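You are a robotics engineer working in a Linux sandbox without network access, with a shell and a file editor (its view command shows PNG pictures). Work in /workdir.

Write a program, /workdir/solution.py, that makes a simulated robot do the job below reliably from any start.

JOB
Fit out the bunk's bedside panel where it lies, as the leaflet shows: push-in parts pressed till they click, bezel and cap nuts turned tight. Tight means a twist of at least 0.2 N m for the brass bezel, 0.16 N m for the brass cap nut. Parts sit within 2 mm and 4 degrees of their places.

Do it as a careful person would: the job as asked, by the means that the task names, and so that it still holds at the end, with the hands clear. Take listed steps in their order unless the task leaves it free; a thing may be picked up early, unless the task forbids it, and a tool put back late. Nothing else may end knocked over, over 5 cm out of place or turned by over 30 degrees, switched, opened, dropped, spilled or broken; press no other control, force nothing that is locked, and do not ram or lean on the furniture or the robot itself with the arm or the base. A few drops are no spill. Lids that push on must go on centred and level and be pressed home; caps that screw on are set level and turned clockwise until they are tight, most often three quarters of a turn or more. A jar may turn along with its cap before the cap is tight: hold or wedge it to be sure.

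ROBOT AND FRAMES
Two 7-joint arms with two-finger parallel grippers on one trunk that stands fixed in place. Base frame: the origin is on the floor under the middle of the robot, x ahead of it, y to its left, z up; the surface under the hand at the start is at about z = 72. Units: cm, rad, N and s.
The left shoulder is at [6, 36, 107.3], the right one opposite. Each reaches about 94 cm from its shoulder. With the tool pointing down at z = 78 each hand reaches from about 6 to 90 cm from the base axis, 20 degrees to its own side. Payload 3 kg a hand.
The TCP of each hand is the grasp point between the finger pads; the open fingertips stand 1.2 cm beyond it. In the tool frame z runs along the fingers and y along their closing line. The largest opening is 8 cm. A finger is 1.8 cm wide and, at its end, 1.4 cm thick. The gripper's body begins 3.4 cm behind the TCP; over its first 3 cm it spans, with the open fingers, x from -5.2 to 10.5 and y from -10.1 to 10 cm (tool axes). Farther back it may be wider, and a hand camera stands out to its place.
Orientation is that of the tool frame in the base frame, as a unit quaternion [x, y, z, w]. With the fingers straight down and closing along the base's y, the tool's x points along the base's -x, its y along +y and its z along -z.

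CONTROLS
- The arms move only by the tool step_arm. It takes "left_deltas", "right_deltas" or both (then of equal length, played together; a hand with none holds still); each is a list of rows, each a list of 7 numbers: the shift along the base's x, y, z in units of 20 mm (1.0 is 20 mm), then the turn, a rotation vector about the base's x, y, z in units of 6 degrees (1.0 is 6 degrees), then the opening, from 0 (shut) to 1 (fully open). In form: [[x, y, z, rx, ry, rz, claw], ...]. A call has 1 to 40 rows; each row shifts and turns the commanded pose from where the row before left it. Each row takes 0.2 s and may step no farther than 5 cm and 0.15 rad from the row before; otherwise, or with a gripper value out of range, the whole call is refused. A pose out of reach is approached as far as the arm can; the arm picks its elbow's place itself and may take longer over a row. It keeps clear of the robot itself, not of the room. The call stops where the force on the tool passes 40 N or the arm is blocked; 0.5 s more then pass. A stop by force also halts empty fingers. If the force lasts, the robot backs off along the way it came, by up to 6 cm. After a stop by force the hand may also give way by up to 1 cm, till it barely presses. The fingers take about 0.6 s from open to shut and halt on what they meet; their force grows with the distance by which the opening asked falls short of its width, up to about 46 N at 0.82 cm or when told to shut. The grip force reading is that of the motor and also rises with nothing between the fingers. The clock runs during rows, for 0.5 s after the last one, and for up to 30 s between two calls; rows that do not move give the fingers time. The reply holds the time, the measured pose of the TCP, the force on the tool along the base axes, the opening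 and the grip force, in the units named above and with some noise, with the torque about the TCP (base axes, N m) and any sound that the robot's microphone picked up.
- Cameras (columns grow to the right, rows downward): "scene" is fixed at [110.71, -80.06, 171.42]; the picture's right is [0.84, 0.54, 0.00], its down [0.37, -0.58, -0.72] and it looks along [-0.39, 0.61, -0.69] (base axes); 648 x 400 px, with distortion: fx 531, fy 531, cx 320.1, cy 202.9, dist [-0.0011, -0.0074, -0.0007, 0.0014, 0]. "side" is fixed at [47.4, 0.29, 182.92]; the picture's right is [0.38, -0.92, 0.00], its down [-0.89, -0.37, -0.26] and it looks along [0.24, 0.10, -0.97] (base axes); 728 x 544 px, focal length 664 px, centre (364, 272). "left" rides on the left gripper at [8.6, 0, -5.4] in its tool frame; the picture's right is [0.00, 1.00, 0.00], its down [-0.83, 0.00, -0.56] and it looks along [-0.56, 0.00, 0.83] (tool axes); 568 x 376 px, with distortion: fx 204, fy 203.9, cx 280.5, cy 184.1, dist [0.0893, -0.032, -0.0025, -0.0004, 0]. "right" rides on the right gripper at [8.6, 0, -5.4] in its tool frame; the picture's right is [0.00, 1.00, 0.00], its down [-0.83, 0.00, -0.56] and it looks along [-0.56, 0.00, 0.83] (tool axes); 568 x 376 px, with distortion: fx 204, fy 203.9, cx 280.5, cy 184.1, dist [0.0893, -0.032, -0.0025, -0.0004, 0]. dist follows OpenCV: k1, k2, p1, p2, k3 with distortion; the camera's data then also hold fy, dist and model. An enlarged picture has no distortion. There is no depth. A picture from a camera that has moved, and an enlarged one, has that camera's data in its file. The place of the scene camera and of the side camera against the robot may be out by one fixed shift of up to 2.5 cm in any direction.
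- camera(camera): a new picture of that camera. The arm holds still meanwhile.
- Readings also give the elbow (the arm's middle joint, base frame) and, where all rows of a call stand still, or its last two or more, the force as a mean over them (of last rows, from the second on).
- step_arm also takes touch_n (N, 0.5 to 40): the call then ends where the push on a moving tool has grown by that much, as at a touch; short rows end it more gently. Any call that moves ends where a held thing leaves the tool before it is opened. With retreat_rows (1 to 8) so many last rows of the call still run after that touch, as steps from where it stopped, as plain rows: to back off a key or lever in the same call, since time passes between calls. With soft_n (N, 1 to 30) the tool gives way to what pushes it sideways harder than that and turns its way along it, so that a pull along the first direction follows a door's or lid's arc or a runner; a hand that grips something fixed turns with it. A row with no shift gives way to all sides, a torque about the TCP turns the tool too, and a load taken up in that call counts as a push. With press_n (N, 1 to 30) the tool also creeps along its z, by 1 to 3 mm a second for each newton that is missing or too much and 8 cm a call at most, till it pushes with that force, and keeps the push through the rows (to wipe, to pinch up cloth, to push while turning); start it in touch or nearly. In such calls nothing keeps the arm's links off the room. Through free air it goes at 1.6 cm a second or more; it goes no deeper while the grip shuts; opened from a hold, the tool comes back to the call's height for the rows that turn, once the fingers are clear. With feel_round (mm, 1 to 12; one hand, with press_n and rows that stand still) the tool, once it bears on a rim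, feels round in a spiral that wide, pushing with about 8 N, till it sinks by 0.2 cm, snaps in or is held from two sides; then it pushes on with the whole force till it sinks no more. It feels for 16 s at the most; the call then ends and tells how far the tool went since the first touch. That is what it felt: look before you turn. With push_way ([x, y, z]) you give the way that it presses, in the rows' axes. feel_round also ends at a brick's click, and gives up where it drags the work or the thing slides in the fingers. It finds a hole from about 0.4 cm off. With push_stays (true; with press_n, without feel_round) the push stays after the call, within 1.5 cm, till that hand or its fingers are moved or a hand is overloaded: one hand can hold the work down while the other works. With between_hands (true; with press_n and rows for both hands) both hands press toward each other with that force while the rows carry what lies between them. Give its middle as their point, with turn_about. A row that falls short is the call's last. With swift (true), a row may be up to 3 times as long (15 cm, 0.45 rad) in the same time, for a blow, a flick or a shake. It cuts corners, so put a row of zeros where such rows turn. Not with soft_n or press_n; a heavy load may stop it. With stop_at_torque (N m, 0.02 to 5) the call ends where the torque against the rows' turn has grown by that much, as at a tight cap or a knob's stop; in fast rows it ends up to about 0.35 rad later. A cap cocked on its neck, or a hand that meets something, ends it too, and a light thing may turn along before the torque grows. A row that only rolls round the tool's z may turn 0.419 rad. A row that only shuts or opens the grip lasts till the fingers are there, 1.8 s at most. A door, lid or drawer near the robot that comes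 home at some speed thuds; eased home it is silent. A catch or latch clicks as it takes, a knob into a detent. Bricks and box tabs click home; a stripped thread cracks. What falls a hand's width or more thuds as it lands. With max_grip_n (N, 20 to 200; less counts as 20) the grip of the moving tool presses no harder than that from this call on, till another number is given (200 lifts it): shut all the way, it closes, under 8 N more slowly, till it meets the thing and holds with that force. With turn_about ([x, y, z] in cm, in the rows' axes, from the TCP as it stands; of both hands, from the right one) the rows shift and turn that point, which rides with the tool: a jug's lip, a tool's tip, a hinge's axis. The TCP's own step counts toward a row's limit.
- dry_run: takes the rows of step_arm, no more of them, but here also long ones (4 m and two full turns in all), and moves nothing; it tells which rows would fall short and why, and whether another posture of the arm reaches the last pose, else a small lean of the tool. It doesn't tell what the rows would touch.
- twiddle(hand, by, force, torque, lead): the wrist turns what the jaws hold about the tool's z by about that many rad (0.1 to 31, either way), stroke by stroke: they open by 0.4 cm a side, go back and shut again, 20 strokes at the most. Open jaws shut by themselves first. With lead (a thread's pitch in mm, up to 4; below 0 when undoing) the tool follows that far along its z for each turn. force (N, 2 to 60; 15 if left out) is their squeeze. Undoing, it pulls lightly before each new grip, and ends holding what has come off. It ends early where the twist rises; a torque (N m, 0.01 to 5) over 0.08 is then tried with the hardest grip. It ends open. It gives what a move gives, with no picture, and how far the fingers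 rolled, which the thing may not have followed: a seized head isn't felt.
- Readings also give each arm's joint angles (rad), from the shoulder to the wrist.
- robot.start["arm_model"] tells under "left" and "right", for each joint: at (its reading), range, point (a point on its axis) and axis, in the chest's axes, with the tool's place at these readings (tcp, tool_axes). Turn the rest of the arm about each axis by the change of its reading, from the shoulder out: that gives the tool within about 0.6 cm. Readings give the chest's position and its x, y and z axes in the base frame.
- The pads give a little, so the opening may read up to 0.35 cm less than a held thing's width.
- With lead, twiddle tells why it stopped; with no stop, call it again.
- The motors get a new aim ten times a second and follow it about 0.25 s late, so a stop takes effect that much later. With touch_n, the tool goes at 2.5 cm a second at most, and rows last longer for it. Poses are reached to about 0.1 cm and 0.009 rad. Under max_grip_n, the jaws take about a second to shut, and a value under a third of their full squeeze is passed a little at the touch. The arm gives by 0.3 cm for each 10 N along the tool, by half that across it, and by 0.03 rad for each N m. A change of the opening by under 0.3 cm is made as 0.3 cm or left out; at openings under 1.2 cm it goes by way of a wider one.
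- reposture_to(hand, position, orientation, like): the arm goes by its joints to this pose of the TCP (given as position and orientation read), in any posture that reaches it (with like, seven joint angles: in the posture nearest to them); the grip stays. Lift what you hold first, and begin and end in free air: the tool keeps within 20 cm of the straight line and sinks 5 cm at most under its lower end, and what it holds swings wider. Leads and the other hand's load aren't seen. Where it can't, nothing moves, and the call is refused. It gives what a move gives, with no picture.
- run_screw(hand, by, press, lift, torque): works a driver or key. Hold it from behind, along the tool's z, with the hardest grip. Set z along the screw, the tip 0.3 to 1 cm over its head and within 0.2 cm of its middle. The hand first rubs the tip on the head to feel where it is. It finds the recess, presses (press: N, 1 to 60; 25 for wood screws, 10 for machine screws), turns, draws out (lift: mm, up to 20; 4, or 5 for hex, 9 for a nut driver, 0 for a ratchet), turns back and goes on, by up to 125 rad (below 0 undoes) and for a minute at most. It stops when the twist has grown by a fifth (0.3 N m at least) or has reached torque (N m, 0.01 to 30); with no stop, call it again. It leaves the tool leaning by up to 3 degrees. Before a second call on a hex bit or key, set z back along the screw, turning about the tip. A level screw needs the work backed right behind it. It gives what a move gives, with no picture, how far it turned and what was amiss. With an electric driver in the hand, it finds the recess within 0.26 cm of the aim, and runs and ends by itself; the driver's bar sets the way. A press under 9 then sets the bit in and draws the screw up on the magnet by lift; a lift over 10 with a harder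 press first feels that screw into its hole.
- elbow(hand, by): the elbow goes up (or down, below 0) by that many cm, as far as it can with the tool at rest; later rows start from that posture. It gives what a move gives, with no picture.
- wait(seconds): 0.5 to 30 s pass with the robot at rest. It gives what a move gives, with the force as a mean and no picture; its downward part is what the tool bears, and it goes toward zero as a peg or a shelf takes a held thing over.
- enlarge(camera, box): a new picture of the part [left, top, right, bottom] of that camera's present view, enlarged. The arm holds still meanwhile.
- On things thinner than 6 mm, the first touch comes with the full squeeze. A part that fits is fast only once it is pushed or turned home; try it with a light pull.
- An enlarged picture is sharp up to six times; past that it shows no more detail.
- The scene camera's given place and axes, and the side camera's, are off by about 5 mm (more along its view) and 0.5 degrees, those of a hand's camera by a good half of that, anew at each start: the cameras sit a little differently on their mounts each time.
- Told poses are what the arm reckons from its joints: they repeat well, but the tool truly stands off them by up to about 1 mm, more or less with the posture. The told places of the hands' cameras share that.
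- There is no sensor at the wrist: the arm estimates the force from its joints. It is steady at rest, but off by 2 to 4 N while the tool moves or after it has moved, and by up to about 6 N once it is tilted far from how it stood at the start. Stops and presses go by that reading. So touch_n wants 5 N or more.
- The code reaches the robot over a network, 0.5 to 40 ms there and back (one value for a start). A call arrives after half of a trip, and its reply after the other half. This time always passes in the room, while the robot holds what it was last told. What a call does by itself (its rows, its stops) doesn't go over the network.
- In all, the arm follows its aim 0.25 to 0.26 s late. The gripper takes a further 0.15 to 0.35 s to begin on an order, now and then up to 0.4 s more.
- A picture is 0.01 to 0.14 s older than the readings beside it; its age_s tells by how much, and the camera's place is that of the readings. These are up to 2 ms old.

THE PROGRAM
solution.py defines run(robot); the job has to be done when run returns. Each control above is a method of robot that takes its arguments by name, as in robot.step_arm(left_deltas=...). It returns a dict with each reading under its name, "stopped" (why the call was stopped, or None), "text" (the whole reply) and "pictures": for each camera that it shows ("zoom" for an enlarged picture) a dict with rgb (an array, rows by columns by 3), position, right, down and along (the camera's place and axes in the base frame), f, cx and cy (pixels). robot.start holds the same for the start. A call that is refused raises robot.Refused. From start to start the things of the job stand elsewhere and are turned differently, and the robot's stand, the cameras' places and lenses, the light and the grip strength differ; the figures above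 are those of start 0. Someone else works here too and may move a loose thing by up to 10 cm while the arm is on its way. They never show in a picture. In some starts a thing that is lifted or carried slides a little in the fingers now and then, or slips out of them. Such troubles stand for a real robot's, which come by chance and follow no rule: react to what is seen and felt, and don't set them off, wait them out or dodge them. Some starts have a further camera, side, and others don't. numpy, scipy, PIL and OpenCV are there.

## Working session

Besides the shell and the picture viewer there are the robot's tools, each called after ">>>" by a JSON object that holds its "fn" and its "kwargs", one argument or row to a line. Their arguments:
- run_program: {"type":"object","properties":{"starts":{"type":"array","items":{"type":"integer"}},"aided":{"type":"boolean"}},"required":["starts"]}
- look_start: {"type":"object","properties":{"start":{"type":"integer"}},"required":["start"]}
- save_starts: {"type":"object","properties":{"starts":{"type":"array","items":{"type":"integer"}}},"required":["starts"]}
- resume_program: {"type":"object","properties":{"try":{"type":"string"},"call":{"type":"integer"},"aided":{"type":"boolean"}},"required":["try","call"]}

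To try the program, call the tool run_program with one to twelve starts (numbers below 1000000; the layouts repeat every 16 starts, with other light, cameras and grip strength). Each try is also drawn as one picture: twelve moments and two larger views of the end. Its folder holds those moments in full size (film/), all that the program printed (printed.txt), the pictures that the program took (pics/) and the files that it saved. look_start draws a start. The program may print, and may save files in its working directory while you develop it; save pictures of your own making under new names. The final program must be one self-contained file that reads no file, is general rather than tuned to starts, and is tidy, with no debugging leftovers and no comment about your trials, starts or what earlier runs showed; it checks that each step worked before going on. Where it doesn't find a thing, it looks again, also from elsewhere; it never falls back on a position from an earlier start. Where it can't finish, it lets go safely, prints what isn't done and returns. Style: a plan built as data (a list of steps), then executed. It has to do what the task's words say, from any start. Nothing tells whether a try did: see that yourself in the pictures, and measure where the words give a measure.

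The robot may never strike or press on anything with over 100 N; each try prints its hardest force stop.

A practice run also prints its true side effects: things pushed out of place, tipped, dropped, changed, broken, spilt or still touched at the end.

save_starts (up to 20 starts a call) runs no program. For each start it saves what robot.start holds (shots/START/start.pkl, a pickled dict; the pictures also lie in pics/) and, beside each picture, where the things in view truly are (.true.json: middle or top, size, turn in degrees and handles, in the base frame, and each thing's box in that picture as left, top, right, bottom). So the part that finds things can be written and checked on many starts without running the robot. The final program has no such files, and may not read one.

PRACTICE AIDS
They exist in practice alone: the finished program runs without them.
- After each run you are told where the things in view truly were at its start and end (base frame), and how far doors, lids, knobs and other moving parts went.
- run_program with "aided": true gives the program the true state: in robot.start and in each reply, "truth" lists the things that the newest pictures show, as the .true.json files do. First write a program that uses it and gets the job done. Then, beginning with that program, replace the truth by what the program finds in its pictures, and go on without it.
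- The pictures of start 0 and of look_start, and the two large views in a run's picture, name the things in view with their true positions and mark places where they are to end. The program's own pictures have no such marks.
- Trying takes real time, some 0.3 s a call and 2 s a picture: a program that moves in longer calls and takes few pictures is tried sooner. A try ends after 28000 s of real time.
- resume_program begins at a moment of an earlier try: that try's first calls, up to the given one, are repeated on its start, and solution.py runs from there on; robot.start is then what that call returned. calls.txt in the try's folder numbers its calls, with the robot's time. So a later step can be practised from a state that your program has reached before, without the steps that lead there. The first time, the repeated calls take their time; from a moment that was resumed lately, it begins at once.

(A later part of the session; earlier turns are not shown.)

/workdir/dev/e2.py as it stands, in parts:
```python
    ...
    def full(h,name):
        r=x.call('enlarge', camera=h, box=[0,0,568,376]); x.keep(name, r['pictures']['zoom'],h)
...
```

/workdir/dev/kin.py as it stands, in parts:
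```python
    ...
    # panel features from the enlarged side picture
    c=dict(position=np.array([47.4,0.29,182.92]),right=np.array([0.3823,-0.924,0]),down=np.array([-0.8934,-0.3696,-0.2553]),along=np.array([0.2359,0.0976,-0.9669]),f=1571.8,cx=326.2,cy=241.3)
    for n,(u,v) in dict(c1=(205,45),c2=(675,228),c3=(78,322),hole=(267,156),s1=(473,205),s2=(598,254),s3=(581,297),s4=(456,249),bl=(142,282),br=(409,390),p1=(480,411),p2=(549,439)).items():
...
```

```bash
mkdir -p /workdir/src && cd /workdir && cat > src/a_geom.py <<'EOF'
import itertools
from dataclasses import dataclass, field

import cv2
import numpy as np
from scipy.spatial.transform import Rotation

# ---------------------------------------------------------------- geometry

X, Y, Z = np.eye(3)


def unit(v):
    v = np.asarray(v, float)
    return v / np.maximum(np.linalg.norm(v, axis=-1, keepdims=True), 1e-12)


def turn(axis, degrees):
    """The rotation matrix of a turn about an axis."""
    return cv2.Rodrigues(unit(axis) * np.radians(degrees))[0]


def rotvec(R):
    return Rotation.from_matrix(R).as_rotvec()


def pose(p=(0, 0, 0), R=np.eye(3)):
    T = np.eye(4)
    T[:3, :3], T[:3, 3] = R, p
    return T


def inv(T):
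    return pose(-T[:3, :3].T @ T[:3, 3], T[:3, :3].T)


def apply(T, points):
    return np.asarray(points, float) @ T[:3, :3].T + T[:3, 3]


def shifted(T, d):
    return pose(T[:3, 3] + d, T[:3, :3])


def nudged(T, twist, about=None):
    """T moved by a shift and a rotation vector, both along the base axes."""
    about = T[:3, 3] if about is None else about
    R = cv2.Rodrigues(np.array(twist[3:], float))[0]
    return pose(about + R @ (T[:3, 3] - about) + twist[:3], R @ T[:3, :3])


def angle_between(a, b):
    return np.degrees(np.arccos(np.clip(unit(a) @ unit(b), -1, 1)))


def heading(v):
    return np.degrees(np.arctan2(v[1], v[0]))


def wrapped(degrees):
    return (degrees + 180) % 360 - 180


# ------------------------------------------------------------------ shapes

@dataclass
class Piece:
    """A box or a round piece along z, whose half sizes may taper from z0 to z1."""
    round: bool
    centre: tuple
    z0: float
    z1: float
    low: tuple
    high: tuple
    cut: bool = False
    creases: bool = True

    def half(self, z):
        t = np.clip((z - self.z0) / (self.z1 - self.z0), 0, 1)
        return [a + (b - a) * t for a, b in zip(self.low, self.high)]

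    def distance(self, P):
        x, y, z = P[..., 0] - self.centre[0], P[..., 1] - self.centre[1], P[..., 2]
        a, b = self.low if self.low == self.high else self.half(z)
        side = np.hypot(x, y) - a if self.round else np.maximum(np.abs(x) - a, np.abs(y) - b)
        return np.maximum(side, np.maximum(self.z0 - z, z - self.z1))

    def corners(self, z):
        a, b = self.half(z)
        return np.array([[a, b, z], [-a, b, z], [-a, -b, z], [a, -b, z]]) + [*self.centre, 0]

    def edges(self, spacing):
        """Points on the piece's edges with their tangents."""
        if self.round:
            for z, r in ((self.z0, self.low[0]), (self.z1, self.high[0])):
                t = 2 * np.pi * fractions(2 * np.pi * r, spacing, 12)
                c, s = np.cos(t), np.sin(t)
                yield np.c_[r * c, r * s, 0 * t + z] + [*self.centre, 0], np.c_[-s, c, 0 * t]
        else:
            low, high = self.corners(self.z0), self.corners(self.z1)
            for i in range(4):
                for a, b in ((low[i - 1], low[i]), (high[i - 1], high[i]), (low[i], high[i])):
                    yield along(a, b, spacing)

    def limbs(self, eye, spacing):
        """Points on the two lines along which a round piece turns away from the eye."""
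        r0, r1 = self.low[0], self.high[0]
        e = eye - [*self.centre, self.z0]
        c = (r0 + (r1 - r0) / (self.z1 - self.z0) * e[2]) / max(np.hypot(*e[:2]), 1e-9)
        if abs(c) < 1:
            for t in np.arctan2(e[1], e[0]) + np.arccos(c) * np.array([1, -1]):
                u = np.array([np.cos(t), np.sin(t), 0])
                yield along(r0 * u + [*self.centre, self.z0], r1 * u + [*self.centre, self.z1], spacing)


def fractions(length, spacing, least=1):
    n = max(least, int(length / spacing + 0.437))
    return (np.arange(n) + 0.5) / n


def along(a, b, spacing):
    t = fractions(np.linalg.norm(b - a), spacing)[:, None]
    return a + t * (b - a), np.tile(unit(b - a), (len(t), 1))


def box(sx, sy, z0, z1, at=(0, 0), foot=0.0, **kind):
    """A box; its foot is smaller than its top by `foot` on every side."""
    return Piece(False, at, z0, z1, (sx / 2 - foot, sy / 2 - foot), (sx / 2, sy / 2), **kind)


def disc(r, z0, z1, at=(0, 0), top=None, **kind):
    top = r if top is None else top
    return Piece(True, at, z0, z1, (r, r), (top, top), **kind)


def lathe(profile, **kind):
    return [disc(r0, z0, z1, top=r1, **kind) for (z0, r0), (z1, r1) in zip(profile, profile[1:]) if z1 > z0]


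class Shape:
    """A rigid thing made of pieces that are added or cut away in their order."""

    def __init__(self, *pieces, spacing=0.2, marks=()):
        self.pieces, self.spacing = pieces, spacing
        corners = np.vstack([p.corners(z) for p in pieces if not p.cut for z in (p.z0, p.z1)])
        self.low, self.high = corners.min(0), corners.max(0)
        self.middle = (self.low + self.high) / 2
        self.radius = np.linalg.norm(self.high - self.low) / 2
        edges = [e for p in pieces if p.creases for e in p.edges(spacing)]
        P, D = (np.vstack(part) for part in zip(*edges))
        keep = self._creased(P, D)
        drawn = [along(*ends, spacing) for ring in marks for ends in zip(ring, np.roll(ring, 1, 0))]
        self.points = np.vstack([P[keep]] + [p for p, _ in drawn])
        self.tangents = np.vstack([D[keep]] + [d for _, d in drawn])

    def distance(self, P):
        """A signed distance to the surface, below zero inside."""
        d = np.full(P.shape[:-1], 1e3)
        for piece in self.pieces:
            d = np.maximum(d, -piece.distance(P)) if piece.cut else np.minimum(d, piece.distance(P))
        return d

    def _creased(self, P, D):
        u = unit(np.cross(D, [0.31, 0.53, 0.79]))
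        t = np.linspace(0, 2 * np.pi, 36, endpoint=False)[:, None, None]
        filled = (self.distance(P + 0.02 * (np.cos(t) * u + np.sin(t) * np.cross(D, u))) < 0).mean(0)
        first = np.zeros(len(P), bool)
        first[np.unique(np.round(P, 3) + 0.0, axis=0, return_index=True)[1]] = True
        return first & (abs(filled - 0.5) > 0.06) & (abs(filled - 0.5) < 0.45)

    def outline(self, eye):
        """Points of all creases and limbs for an eye in the shape's frame, hidden or not."""
        limbs = [e for p in self.pieces if p.round and not p.cut for e in p.limbs(eye, self.spacing)]
        limbs = [(p, d) for p, d in limbs if np.abs(self.distance(p)).max() < 0.01]
        return (np.vstack([self.points] + [p for p, _ in limbs]),
                np.vstack([self.tangents] + [d for _, d in limbs]))

    def hides(self, P, eye, grown=-0.012):
        """Which points the shape, grown by a margin, hides from the eye."""
        ray = eye - P
        ray[np.abs(ray) < 1e-9] = 1e-9
        pad = max(grown, 0)
        a, b = (self.low - pad - P) / ray, (self.high + pad - P) / ray
        t0, t1 = np.maximum(np.minimum(a, b).max(1), 0), np.minimum(np.maximum(a, b).min(1), 1)
        crossed = t1 > t0
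        t = t0[crossed] + np.linspace(0.03, 1, 48)[:, None] ** 1.5 * (t1 - t0)[crossed]
        hidden = np.zeros(len(P), bool)
        hidden[crossed] = (self.distance(P[crossed] + t[..., None] * ray[crossed]) < grown).any(0)
        return hidden


EOF
cat > dev/gfit.py <<'EOF'
"""development tool: fit shape dimensions, poses and camera mounts to saved pictures"""
import sys, pickle, glob
sys.path.insert(0,'/workdir/src'); sys.path.insert(0,'/workdir/dev')
from a_geom import *
from PIL import Image
from scipy.ndimage import map_coordinates
np.set_printoptions(precision=3, suppress=True, linewidth=170)
M0=pose([8.6,0,-5.4],np.array([[0,1,0],[-.8276,0,-.5614],[-.5614,0,.8276]]).T)
def orth(R):
    u,_,v=np.linalg.svd(R); return u@v
def fingers(w):
    ps=[]
    for s in (1,-1):
        ps+= [box(2.0,1.6,-1.0,1.3,at=(0,s*(w/2+.7))), box(2.3,2.8,-3.6,-0.9,at=(0,s*(w/2+1.3)))]
    return Shape(*ps, box(5,20,-10,-3.3), spacing=5)
class V:
    def __init__(s,f,src='cam'):
        d=pickle.load(open(f+'.pkl','rb')); s.d=d; s.name=f.split('/')[-1]; s.hand=d['cam']
        s.rgb=np.array(Image.open(f+'.png').convert('RGB')); s.img=cv2.GaussianBlur(s.rgb.astype(np.float32),(0,0),1.0)
        s.T=pose(d['position'],orth(np.array([d['right'],d['down'],d['along']]).T))
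        if src=='tcp': s.T=pose(*d[s.hand+'_pose'])@M0
        if src=='mix': s.T=pose((pose(*d[s.hand+'_pose'])@M0)[:3,3],s.T[:3,:3])
        s.f,s.c=d['f'],np.array([d['cx'],d['cy']]); s.fing=fingers(d.get(s.hand+'_w',8))
    def proj(s,T,P):
        q=apply(inv(T),P); return q[:,:2]/q[:,2:]*s.f+s.c
def small(t): return pose(t[:3],cv2.Rodrigues(np.array(t[3:],float))[0])
def match(v,T,shape,To,R,sig,occl=()):
    eye=apply(inv(To),T[:3,3]); P,D=shape.outline(eye); vis=~shape.hides(P,eye)
    W=apply(To,P); tool=T@inv(M0)
    vis&=~v.fing.hides(apply(inv(tool),W),M0[:3,3],0.15)
    for sh,Tt in occl: vis&=~sh.hides(apply(inv(Tt),W),apply(inv(Tt),T[:3,3]),-0.02)
    uv=v.proj(T,W); t=unit(v.proj(T,W+0.01*D@To[:3,:3].T)-uv); n=np.c_[-t[:,1],t[:,0]]
    H,Wd=v.rgb.shape[:2]; vis&=(uv[:,0]>4)&(uv[:,0]<Wd-5)&(uv[:,1]>4)&(uv[:,1]<H-5)&(apply(inv(T),W)[:,2]>1)
    s=np.arange(-R-1,R+1.01,0.5); g=0
    for k in (-2,-1,0,1,2):
        xy=(uv+k*t)[:,None]+s[None,:,None]*n[:,None]
        g=g+cv2.remap(v.img,xy[...,0].astype(np.float32),xy[...,1].astype(np.float32),cv2.INTER_LINEAR,borderMode=cv2.BORDER_REPLICATE)/5
    g=np.linalg.norm(g[:,2:]-g[:,:-2],axis=2); s=s[1:-1]
    pk=np.zeros_like(g); pk[:,1:-1]=g[:,1:-1]*((g[:,1:-1]>=g[:,2:])&(g[:,1:-1]>g[:,:-2]))
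    k=np.clip(np.argmax(pk*np.exp(-0.5*(s/sig)**2),1),1,len(s)-2); i=np.arange(len(k))
    a,b,c=g[i,k-1],g[i,k],g[i,k+1]; off=s[k]+0.5*np.clip(0.5*(a-c)/np.minimum(a-2*b+c,-1e-6),-1,1)
    w=np.clip((pk[i,k]-1.5)/6,0,1)*vis
    return dict(uv=uv,n=n,off=off,w=w,vis=vis,pt=uv+off[:,None]*n,P=P)
def solve(views,build,par,free,T0,odof,cal,calfree=False,viewsig=(0.03,0.0007),sched=(12,8,5,3,2,1.5,1.5),occl=(),quiet=False):
    """par: dict of dims; odof: indices of the object twist that are free"""
    par=dict(par); cal={k:np.array(c,float) for k,c in cal.items()}; vd=np.zeros((len(views),6)); To=T0.copy()
    hands=sorted({v.hand for v in views}) if calfree else []
    def cam(i,dc=0,dv=0): return views[i].T@small(cal[views[i].hand]+dc)@small(vd[i]+dv)
    for sig in sched:
        shape=build(**par); sh2={k:build(**{**par,k:par[k]+1e-4}) for k in free}
        nf,no=len(free),len(odof); n=nf+no+6*len(hands)+6*len(views); Hs=np.zeros((n,n)); b=np.zeros(n); ms=[]
        for i,v in enumerate(views):
            T=cam(i); m=match(v,T,shape,To,int(sig*2.5+1),sig,occl); ms.append(m); P=m['P']; J=np.zeros((len(P),n)); eye=apply(inv(To),T[:3,3])
            def dd(T_,W): return ((v.proj(T_,W)-m['uv'])*m['n']).sum(1)/1e-4
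            for j,k in enumerate(free):
                P2=sh2[k].outline(eye)[0]
                if len(P2)==len(P) and np.abs(P2-P).max()<0.01: J[:,j]=dd(T,apply(To,P2))
                elif not quiet: print('count flip',k)
            for j,k in enumerate(odof): J[:,nf+j]=dd(T,apply(nudged(To,np.eye(6)[k]*1e-4),P))
            W=apply(To,P); o=nf+no+6*len(hands)+6*i
            for k in range(6):
                J[:,o+k]=dd(cam(i,0,np.eye(6)[k]*1e-4),W)
                if hands: J[:,nf+no+6*hands.index(v.hand)+k]=J[:,o+k]
            w=m['w']/(1+(m['off']/(sig/2))**2)**2/(sig/1.5)**2/1.0
            Hs+=J.T@(J*w[:,None]); b+=J.T@(w*m['off'])
        pr=np.r_[np.full(nf,1/0.3**2),np.full(no,1e-2),np.tile(np.repeat([1/0.3**2,1/0.005**2],3),len(hands)),np.tile(np.repeat(1/np.array(viewsig)**2,3),len(views))]
        cur=np.r_[np.zeros(nf+no),*[cal[h] for h in hands],vd.ravel()]
        C=np.linalg.inv(Hs+np.diag(pr)); d=C@(b-pr*cur)
        for j,k in enumerate(free): par[k]+=d[j]
        tw=np.zeros(6); tw[list(odof)]=d[nf:nf+no]; To=nudged(To,tw)
        for j,h in enumerate(hands): cal[h]+=d[nf+no+6*j:][:6]
        vd+=d[nf+no+6*len(hands):].reshape(-1,6)
    if not quiet:
        print(' '.join(f'{k}={par[k]:.3f}({np.sqrt(C[j,j]):.3f})' for j,k in enumerate(free)))
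        print('pose',To[:3,3],np.degrees(rotvec(To[:3,:3])), 'rms', np.sqrt(np.mean(np.concatenate([m['off'][(m['w']>.5)&(abs(m['off'])<2)] for m in ms])**2)).round(2))
        for h in hands: print(h,cal[h][:3],np.degrees(cal[h][3:]))
    return dict(par=par,T=To,cal=cal,vd=vd,ms=ms,views=views)
def draw(res,out,cols=3,sel=None,scale=1):
    ims=[]
    for v,m in zip(res['views'],res['ms']):
        if sel and not any(s in v.name for s in sel): continue
        im=cv2.resize((255*(v.rgb/255.)**0.7).astype(np.uint8),None,fx=scale,fy=scale)
        for uv,w,off,vis in zip(m['uv'],m['w'],m['off'],m['vis']):
            if vis: cv2.circle(im,tuple(np.round((uv+.5)*scale-.5).astype(int)),1,(0,255,0) if w>.2 and abs(off)<1.2 else (255,0,0),-1)
        cv2.putText(im,v.name,(3,12),0,0.4,(255,255,0)); ims.append(cv2.resize(im,(568*scale,377*scale)))
    while len(ims)%cols: ims.append(ims[0]*0)
    Image.fromarray(np.vstack([np.hstack(ims[i:i+cols]) for i in range(0,len(ims),cols)])).save(out)
EOF
cat > dev/g_panel.py <<'EOF'
from gfit import *
def panel(sx,sy,th,hx,hy,hr,ox,oy,osx,osy,mx,ml,mr,msx,msy,md,px,p1,p2,pr,ch):
    ps=[box(sx,sy,-th,0),disc(hr,-th-.1,.1,at=(hx,hy),cut=True),disc(hr,-ch,.1,at=(hx,hy),top=hr+ch+.1,cut=True),box(osx,osy,-th-.1,.1,at=(ox,oy),cut=True)]
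    ps+=[box(msx,msy,-md,.1,at=(mx,y),cut=True) for y in (ml,mr)]
    for y in (p1,p2): ps+=[disc(pr,-1.3,.1,at=(px,y),cut=True),disc(pr,-ch,.1,at=(px,y),top=pr+ch+.1,cut=True)]
    return Shape(*ps,spacing=0.3)
par=dict(sx=22,sy=36,th=1.8,hx=5,hy=10.5,hr=2.2,ox=5.5,oy=-9,osx=3.5,osy=9.4,mx=-6.8,ml=15,mr=-5,msx=3.6,msy=1.0,md=1.2,px=-6.2,p1=-10,p2=-15,pr=.62,ch=.1)
fs=[f[:-4] for f in sorted(glob.glob('/workdir/runs/004_start0/panel_*.pkl'))]
cal=dict(left=np.zeros(6),right=np.zeros(6))
vs=[V(f) for f in fs if f[-1].isdigit()]
r=solve(vs,panel,par,[],pose([73,7,75.5]),[0,1,2,5],cal,True,sched=(12,12,8,6,5,3,2))
r=solve(vs,panel,par,[k for k in par if k not in('ch','md','pr')],r['T'],[0,1,2,5],r['cal'],True,sched=(3,2,2,1.5))
draw(r,'/tmp/a.png')
pickle.dump({k:r[k] for k in('par','T','cal')},open('/tmp/p.pkl','wb'))
EOF
cd dev; time python3 g_panel.py
```

```text
pose [71.972  6.568 75.136] [ 0.     0.    -0.195] rms 0.47
left [ 0.121 -0.144 -0.237] [ 0.045 -0.202  0.058]
right [ 0.204 -0.025  0.148] [ 0.161 -0.106  0.449]
sx=21.993(0.066) sy=35.984(0.107) th=1.800(0.300) hx=4.988(0.019) hy=10.458(0.034) hr=2.302(0.010) ox=5.609(0.053) oy=-8.954(0.060) osx=3.665(0.093) osy=9.483(0.125) mx=-6.730(0.025) ml=14.795(0.052) mr=-4.859(0.025) msx=3.723(0.025) msy=1.157(0.040) px=-6.184(0.024) p1=-10.030(0.035) p2=-15.009(0.048)
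pose [71.974  6.568 75.14 ] [ 0.     0.    -0.232] rms 0.3
left [ 0.116 -0.135 -0.228] [ 0.057 -0.207  0.097]
right [ 0.194 -0.012  0.156] [ 0.181 -0.103  0.47 ]
real	0m3.225s
user	0m4.857s
sys	0m0.159s
```

View /tmp/a.png

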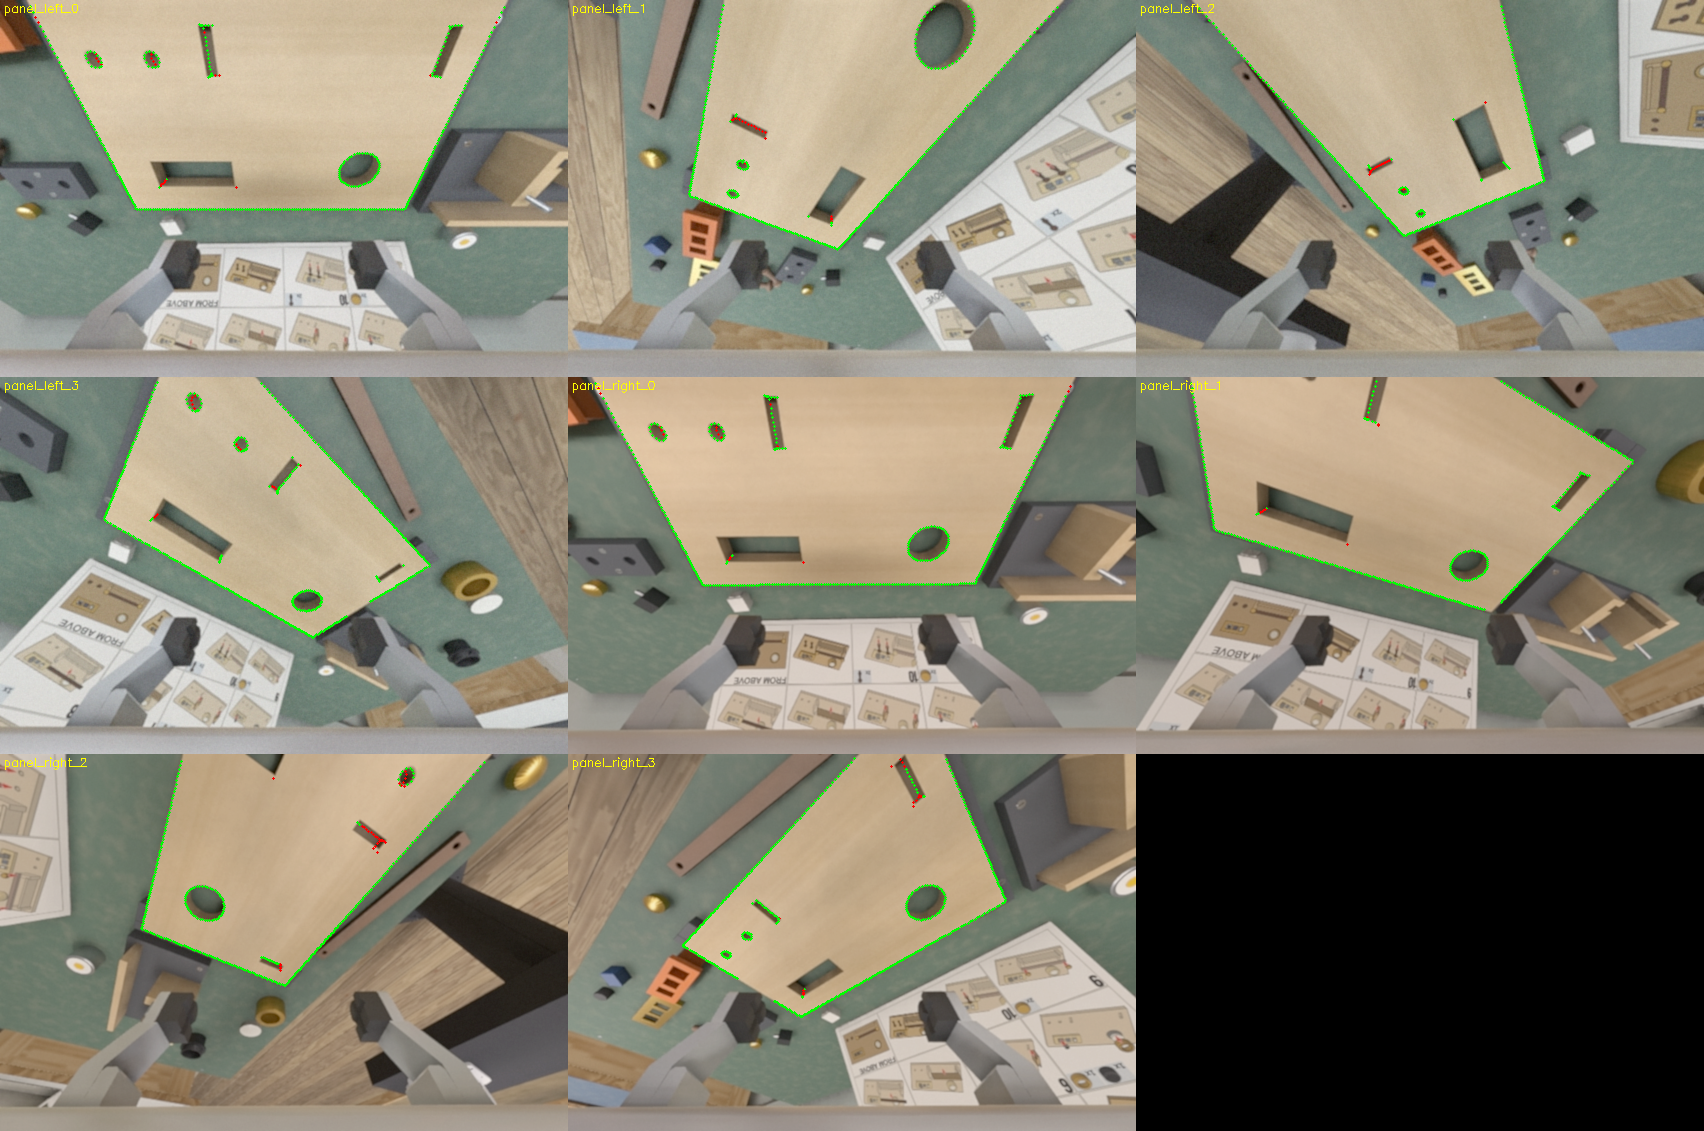

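```bash
cd /workdir/dev; cat > g_panel.py <<'EOF'
from gfit import *
def panel(sx,sy,th,hx,hy,hr,ox,oy,osx,osy,mx,ml,mr,msx,msy,md,px,p1,p2,pr,ch):
    ps=[box(sx,sy,-th,0),disc(hr,-th,-ch,at=(hx,hy),cut=True),disc(hr,-ch,0,at=(hx,hy),top=hr+ch,cut=True),box(osx,osy,-th,0,at=(ox,oy),cut=True)]
    ps+=[box(msx,msy,-md,0,at=(mx,y),cut=True) for y in (ml,mr)]
    for y in (p1,p2): ps+=[disc(pr,-1.3,-ch,at=(px,y),cut=True),disc(pr,-ch,0,at=(px,y),top=pr+ch,cut=True)]
    return Shape(*ps,spacing=0.3)
if __name__=='__main__':
  par=dict(sx=22,sy=36,th=1.8,hx=5,hy=10.5,hr=2.3,ox=5.5,oy=-9,osx=3.5,osy=9.4,mx=-6.8,ml=15,mr=-5,msx=3.6,msy=1.0,md=1.2,px=-6.2,p1=-10,p2=-15,pr=.62,ch=.1)
  fs=[f[:-4] for f in sorted(glob.glob('/workdir/runs/004_start0/panel_*.pkl'))]
  cal=dict(left=np.zeros(6),right=np.zeros(6))
  vs=[V(f) for f in fs if f[-1].isdigit()]
  r=solve(vs,panel,par,[],pose([72,6.5,75.2]),[0,1,2,5],cal,True,sched=(8,6,5,3,2))
  r=solve(vs,panel,par,[k for k in par if k not in('ch','md','pr','sx','sy')],r['T'],[0,1,2,5],r['cal'],True,sched=(3,2,2,1.5))
  vs=[V(f) for f in fs]
  r=solve(vs,panel,r['par'],[k for k in par if k not in ('sx','sy')],r['T'],[0,1,2,5],r['cal'],True,sched=(4,3,2,2,1.5,1.5))
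  draw(r,'/tmp/a.png',sel=['right_0','left_1','right_2_h','right_2_b'])
  pickle.dump({k:r[k] for k in('par','T','cal')},open('/tmp/p.pkl','wb'))
  for src in ('cam','tcp','mix'):
    vs=[V(f,src) for f in fs if f[-1].isdigit()]
    q=solve(vs,panel,r['par'],[],r['T'],[0,1,2,5],r['cal'],True,viewsig=(0.1,0.003),sched=(3,2,1.5,1.5))
    print(src); print(np.c_[[v.T[:3,:3]@d[:3] for v,d in zip(vs,q['vd'])],np.degrees([v.T[:3,:3]@d[3:] for v,d in zip(vs,q['vd'])])])
EOF
time python3 g_panel.py
```

```text
pose [71.981  6.542 75.122] [ 0.     0.    -0.217] rms 0.52
left [ 0.12  -0.156 -0.237] [ 0.003 -0.216  0.062]
right [ 0.211 -0.024  0.16 ] [ 0.139 -0.151  0.435]
th=1.795(0.018) hx=5.001(0.010) hy=10.452(0.011) hr=2.270(0.006) ox=5.482(0.008) oy=-8.999(0.012) osx=3.463(0.013) osy=9.235(0.019) mx=-6.733(0.011) ml=14.967(0.011) mr=-5.021(0.012) msx=3.645(0.018) msy=0.985(0.011) px=-6.178(0.014) p1=-10.050(0.018) p2=-15.046(0.018)
pose [71.981  6.562 75.128] [ 0.    0.   -0.21] rms 0.44
left [ 0.085 -0.128 -0.221] [ 0.059 -0.151  0.091]
right [ 0.171 -0.005  0.167] [ 0.183 -0.075  0.469]
th=1.885(0.005) hx=4.957(0.003) hy=10.441(0.005) hr=2.315(0.002) ox=5.509(0.003) oy=-9.006(0.007) osx=3.534(0.003) osy=9.323(0.005) mx=-6.737(0.004) ml=14.992(0.004) mr=-5.023(0.007) msx=3.651(0.005) msy=1.045(0.003) md=1.377(0.013) px=-6.183(0.004) p1=-9.964(0.007) p2=-14.931(0.007) pr=0.601(0.002) ch=0.002(0.002)
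pose [71.977  6.54  75.066] [ 0.     0.    -0.445] rms 0.38
left [ 0.11  -0.169 -0.173] [ 0.035 -0.327  0.254]
right [ 0.196 -0.032  0.213] [ 0.193 -0.251  0.618]

pose [72.01   6.529 75.132] [0.    0.    0.038] rms 0.33
left [ 0.048 -0.102 -0.212] [ 0.061 -0.014 -0.099]
right [0.129 0.032 0.171] [0.21  0.028 0.241]
cam
[[-0.    -0.04   0.009 -0.071 -0.051  0.021]
 [ 0.045  0.011  0.006 -0.035 -0.005 -0.009]
 [ 0.061 -0.004 -0.009 -0.023 -0.165 -0.015]
 [ 0.028 -0.047  0.007 -0.1   -0.029  0.028]
 [-0.041  0.018  0.008 -0.013 -0.053  0.003]
 [-0.017  0.025 -0.008 -0.063  0.044  0.003]
 [-0.042  0.06  -0.038 -0.105  0.015 -0.101]
 [-0.035 -0.022  0.024  0.023 -0.044  0.03 ]]

pose [72.006  6.519 75.12 ] [0.    0.    0.078] rms 0.33
left [ 0.051 -0.155 -0.186] [ 0.062  0.021 -0.125]
right [0.077 0.092 0.14 ] [0.209 0.103 0.215]
tcp
[[-0.004 -0.008  0.001 -0.004 -0.052  0.047]
 [ 0.006  0.038  0.014  0.007  0.045  0.01 ]
 [-0.009  0.01   0.002 -0.002 -0.029  0.012]
 [ 0.008  0.01  -0.01  -0.025  0.021 -0.028]
 [-0.007 -0.002  0.012  0.053 -0.004 -0.016]
 [ 0.019 -0.004 -0.    -0.046  0.067  0.023]
 [-0.021 -0.025 -0.029 -0.014  0.085 -0.144]
 [ 0.008 -0.02   0.011 -0.014  0.05   0.093]]

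pose [71.987  6.529 75.12 ] [0.    0.    0.098] rms 0.33
left [ 0.056 -0.167 -0.192] [ 0.055  0.003 -0.152]
right [0.08  0.083 0.133] [0.207 0.06  0.195]
mix
[[-0.01  -0.01   0.003 -0.048 -0.045  0.029]
 [-0.003  0.031  0.016 -0.025  0.013 -0.004]
 [ 0.001  0.007 -0.005 -0.018 -0.113 -0.02 ]
 [ 0.01   0.017 -0.007 -0.075 -0.013  0.04 ]
 [-0.011  0.     0.014 -0.015 -0.061  0.007]
 [ 0.017  0.003  0.    -0.066  0.029  0.007]
 [-0.014 -0.024 -0.044 -0.134 -0.004 -0.094]
 [ 0.011 -0.024  0.023  0.023 -0.064  0.035]]
real	0m10.153s
user	0m17.155s
sys	0m0.262s
```

View /tmp/a.png

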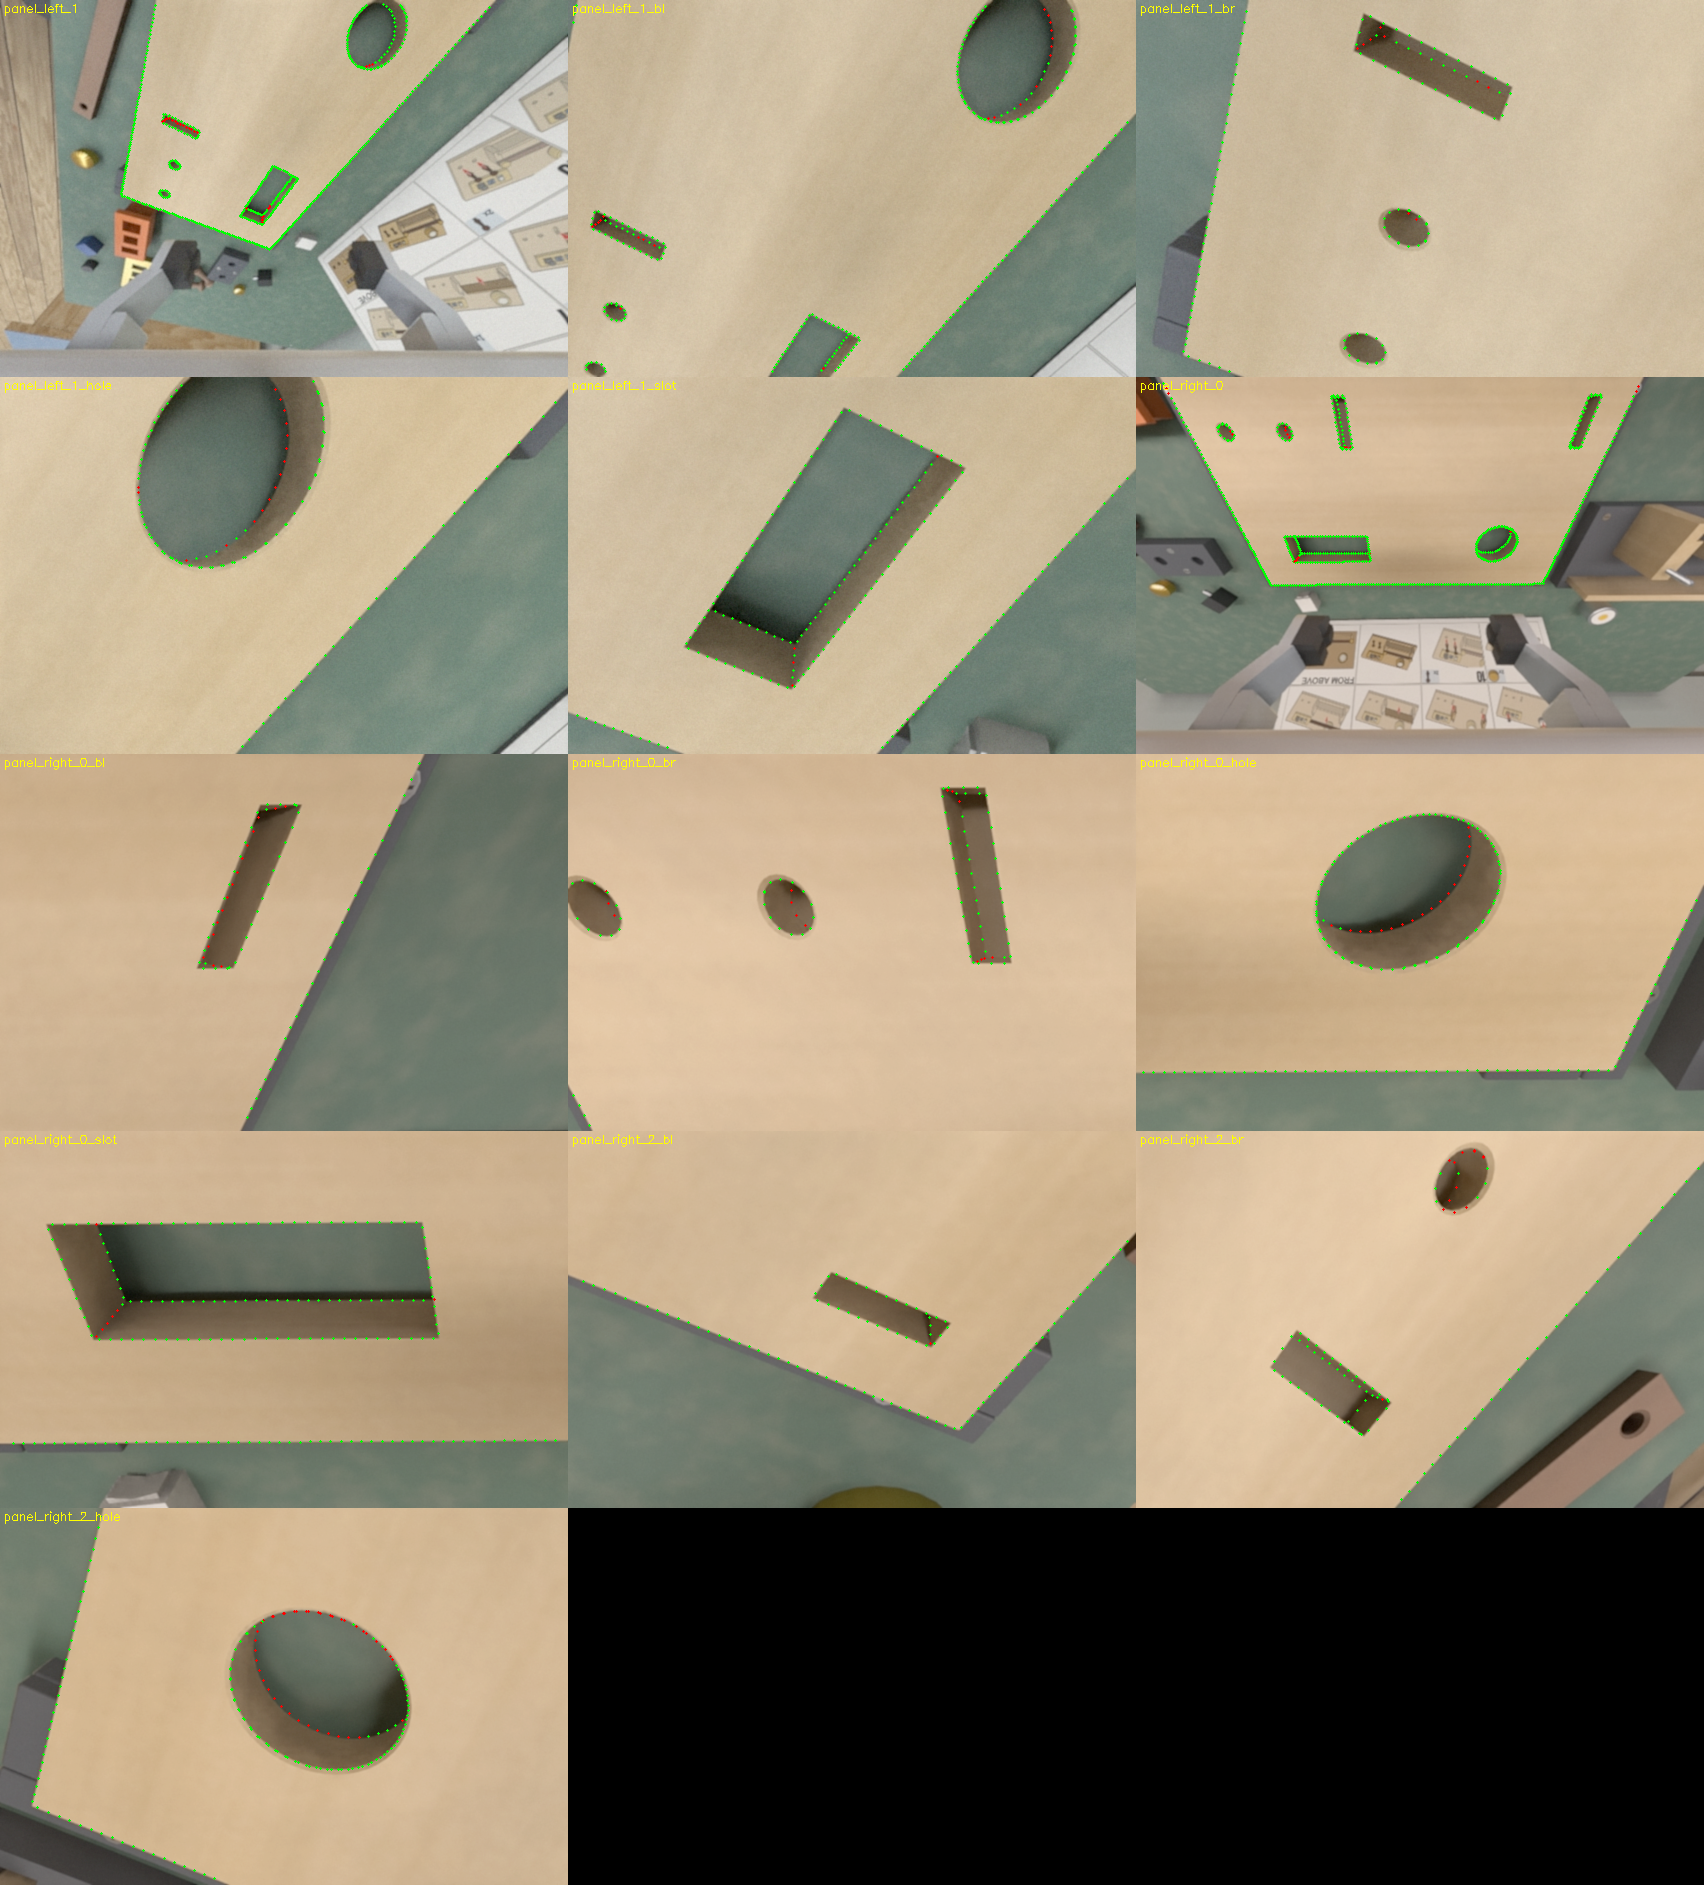

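```bash
cd /workdir/dev; python3 - <<'EOF'
import re
s=open('gfit.py').read()
a=s.index('def solve('); b=s.index('def draw(')
new='''def solve(views,build,par,free,T0,odof,cal,calfree=False,viewsig=(0.02,0.0007),sched=(12,8,5,3,2,1.5,1.5),occl=(),quiet=False,pixfree=False):
    """par: dict of dims; odof: indices of the object twist that are free"""
    par=dict(par); cal={k:np.array(c,float) for k,c in cal.items()}; To=T0.copy()
    keys=[(v.hand,tuple(v.d[v.hand+'_q'])) for v in views]; uk=list(dict.fromkeys(keys)); gi=[uk.index(k) for k in keys]; vd=np.zeros((len(uk),6)); pix=np.zeros(2)
    hands=sorted({v.hand for v in views}) if calfree else []
    def cam(i,dc=0,dv=0): return views[i].T@small(cal[views[i].hand]+dc)@small(vd[gi[i]]+dv)
    for sig in sched:
        shape=build(**par); sh2={k:build(**{**par,k:par[k]+1e-4}) for k in free}
        nf,no=len(free),len(odof); n=nf+no+6*len(hands)+6*len(uk)+2; Hs=np.zeros((n,n)); b=np.zeros(n); ms=[]
        for i,v in enumerate(views):
            v.c=np.array([v.d['cx'],v.d['cy']])+PIX+pix
            T=cam(i); m=match(v,T,shape,To,int(sig*2.5+1),sig,occl); ms.append(m); P=m['P']; J=np.zeros((len(P),n)); eye=apply(inv(To),T[:3,3])
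            def dd(T_,W): return ((v.proj(T_,W)-m['uv'])*m['n']).sum(1)/1e-4
            for j,k in enumerate(free):
                P2=sh2[k].outline(eye)[0]
                if len(P2)==len(P) and np.abs(P2-P).max()<0.01: J[:,j]=dd(T,apply(To,P2))
            for j,k in enumerate(odof): J[:,nf+j]=dd(T,apply(nudged(To,np.eye(6)[k]*1e-4),P))
            W=apply(To,P); o=nf+no+6*len(hands)+6*gi[i]
            for k in range(6):
                J[:,o+k]=dd(cam(i,0,np.eye(6)[k]*1e-4),W)
                if hands: J[:,nf+no+6*hands.index(v.hand)+k]=J[:,o+k]
            J[:,-2:]=m['n']
            w=m['w']/(1+(m['off']/(sig/2))**2)**2/(sig/1.5)**2/1.0
            Hs+=J.T@(J*w[:,None]); b+=J.T@(w*m['off'])
        pr=np.r_[np.full(nf,1/0.3**2),np.full(no,1e-2),np.tile(np.repeat([1/0.3**2,1/0.005**2],3),len(hands)),np.tile(np.repeat(1/np.array(viewsig)**2,3),len(uk)),[1 if pixfree else 1e10]*2]
        cur=np.r_[np.zeros(nf+no),*[cal[h] for h in hands],vd.ravel(),pix]
        C=np.linalg.inv(Hs+np.diag(pr)); d=C@(b-pr*cur)
        for j,k in enumerate(free): par[k]+=d[j]
        tw=np.zeros(6); tw[list(odof)]=d[nf:nf+no]; To=nudged(To,tw)
        for j,h in enumerate(hands): cal[h]+=d[nf+no+6*j:][:6]
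        vd+=d[nf+no+6*len(hands):-2].reshape(-1,6); pix+=d[-2:]
    if not quiet:
        print(' '.join(f'{k}={par[k]:.3f}'+(f'({np.sqrt(C[j,j]):.2f})' if C[j,j]>1e-4 else '') for j,k in enumerate(free)))
        print('pose',To[:3,3],np.degrees(rotvec(To[:3,:3])), 'rms', np.sqrt(np.mean(np.concatenate([m['off'][(m['w']>.5)&(abs(m['off'])<2)] for m in ms])**2)).round(3), 'pix',pix)
        for h in hands: print(h,cal[h][:3],np.degrees(cal[h][3:]))
    return dict(par=par,T=To,cal=cal,vd=vd[gi],ms=ms,views=views)
PIX=np.zeros(2)
'''
open('gfit.py','w').write(s[:a]+new+s[b:])
EOF
cat > g_panel2.py <<'EOF'
from g_panel import *
par=dict(sx=22,sy=36,th=1.8,hx=5,hy=10.5,hr=2.25,ox=5.5,oy=-9,osx=3.5,osy=9.3,mx=-6.75,ml=15,mr=-5,msx=3.65,msy=1.05,md=1.3,px=-6.2,p1=-10,p2=-15,pr=.58,ch=.1)
fs=[f[:-4] for f in sorted(glob.glob('/workdir/runs/004_start0/panel_*.pkl'))]
for src in ('tcp','cam'):
  vs=[V(f,src) for f in fs if f[-1].isdigit()]
  r=solve(vs,panel,par,[],pose([72,6.5,75.15]),[0,1,2,5],dict(left=np.zeros(6),right=np.zeros(6)),True,sched=(8,6,5,3,2,2,2),quiet=True,viewsig=(.05,.001))
  vs=[V(f,src) for f in fs]
  r=solve(vs,panel,par,[],r['T'],[0,1,2,5],r['cal'],True,sched=(5,4,3,2,2,2),pixfree=True,viewsig=(.05,.001))
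  r=solve(vs,panel,r['par'],[k for k in par if k not in ('sx','sy')],r['T'],[0,1,2,5],r['cal'],True,sched=(4,3,2,2,1.5,1.5,1.5,1.5),pixfree=True,viewsig=(.05,.001))
  print(np.c_[[v.T[:3,:3]@d[:3] for v,d in zip(vs,r['vd'])],np.degrees([v.T[:3,:3]@d[3:] for v,d in zip(vs,r['vd'])])][::5])
  if src=='tcp': pickle.dump({k:r[k] for k in('par','T','cal')},open('/tmp/p.pkl','wb'));  draw(r,'/tmp/a.png',sel=['right_0_','right_2_h','right_2_b'])
EOF
time python3 g_panel2.py
```

```text
pose [71.998  6.492 75.113] [0.    0.    0.147] rms 0.616 pix [-0.633  0.017]
left [ 0.026 -0.174 -0.202] [ 0.047 -0.095 -0.226]
right [0.028 0.077 0.128] [0.194 0.118 0.164]
th=1.884 hx=4.957 hy=10.458 hr=2.315 ox=5.504 oy=-8.985 osx=3.539 osy=9.342 mx=-6.742 ml=14.998 mr=-4.990 msx=3.653 msy=1.044 md=1.359(0.01) px=-6.194 p1=-9.941 p2=-14.915 pr=0.600 ch=0.004
pose [72.007  6.492 75.114] [0.    0.    0.145] rms 0.505 pix [-0.581  0.048]
left [ 0.02  -0.186 -0.209] [ 0.026 -0.073 -0.244]
right [0.062 0.087 0.136] [0.196 0.055 0.16 ]
[[ 0.025  0.032 -0.046 -0.05  -0.05   0.06 ]
 [-0.023 -0.024  0.026  0.098  0.089 -0.014]
 [ 0.008  0.052  0.025 -0.055  0.041  0.157]
 [-0.007  0.019 -0.003  0.069  0.042 -0.196]
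 [ 0.014 -0.025  0.021  0.075 -0.017 -0.001]
 [ 0.001 -0.01   0.017 -0.002 -0.     0.022]
 [-0.025 -0.034 -0.041  0.015  0.016 -0.036]
 [ 0.007 -0.009  0.002 -0.027  0.082  0.011]]

pose [71.984  6.51  75.157] [ 0.     0.    -0.106] rms 0.582 pix [-0.385  0.032]
left [ 0.074 -0.137 -0.269] [-0.022 -0.206 -0.029]
right [ 0.124 -0.011  0.132] [ 0.13  -0.07   0.341]
th=1.882 hx=4.955 hy=10.455 hr=2.318 ox=5.499 oy=-8.993 osx=3.538 osy=9.336 mx=-6.739 ml=14.996 mr=-5.000 msx=3.650 msy=1.044 md=1.364(0.01) px=-6.185 p1=-9.950 p2=-14.931 pr=0.599 ch=0.005
pose [72.     6.507 75.189] [ 0.     0.    -0.116] rms 0.428 pix [-0.413  0.072]
left [ 0.061 -0.122 -0.292] [-0.049 -0.192 -0.013]
right [0.143 0.024 0.109] [ 0.144 -0.122  0.344]
[[ 0.037  0.005  0.025 -0.091  0.044 -0.037]
 [ 0.036 -0.006 -0.01  -0.049 -0.036  0.014]
 [ 0.05   0.018 -0.019 -0.054 -0.095 -0.019]
 [ 0.022 -0.068  0.009 -0.033 -0.01   0.038]
 [-0.03  -0.017  0.008  0.027 -0.018  0.004]
 [-0.038  0.006 -0.007 -0.013 -0.025  0.017]
 [-0.054  0.062 -0.021 -0.075 -0.056 -0.005]
 [-0.022 -0.     0.017 -0.026 -0.045 -0.03 ]]
real	0m22.258s
user	0m41.123s
sys	0m0.166s
```

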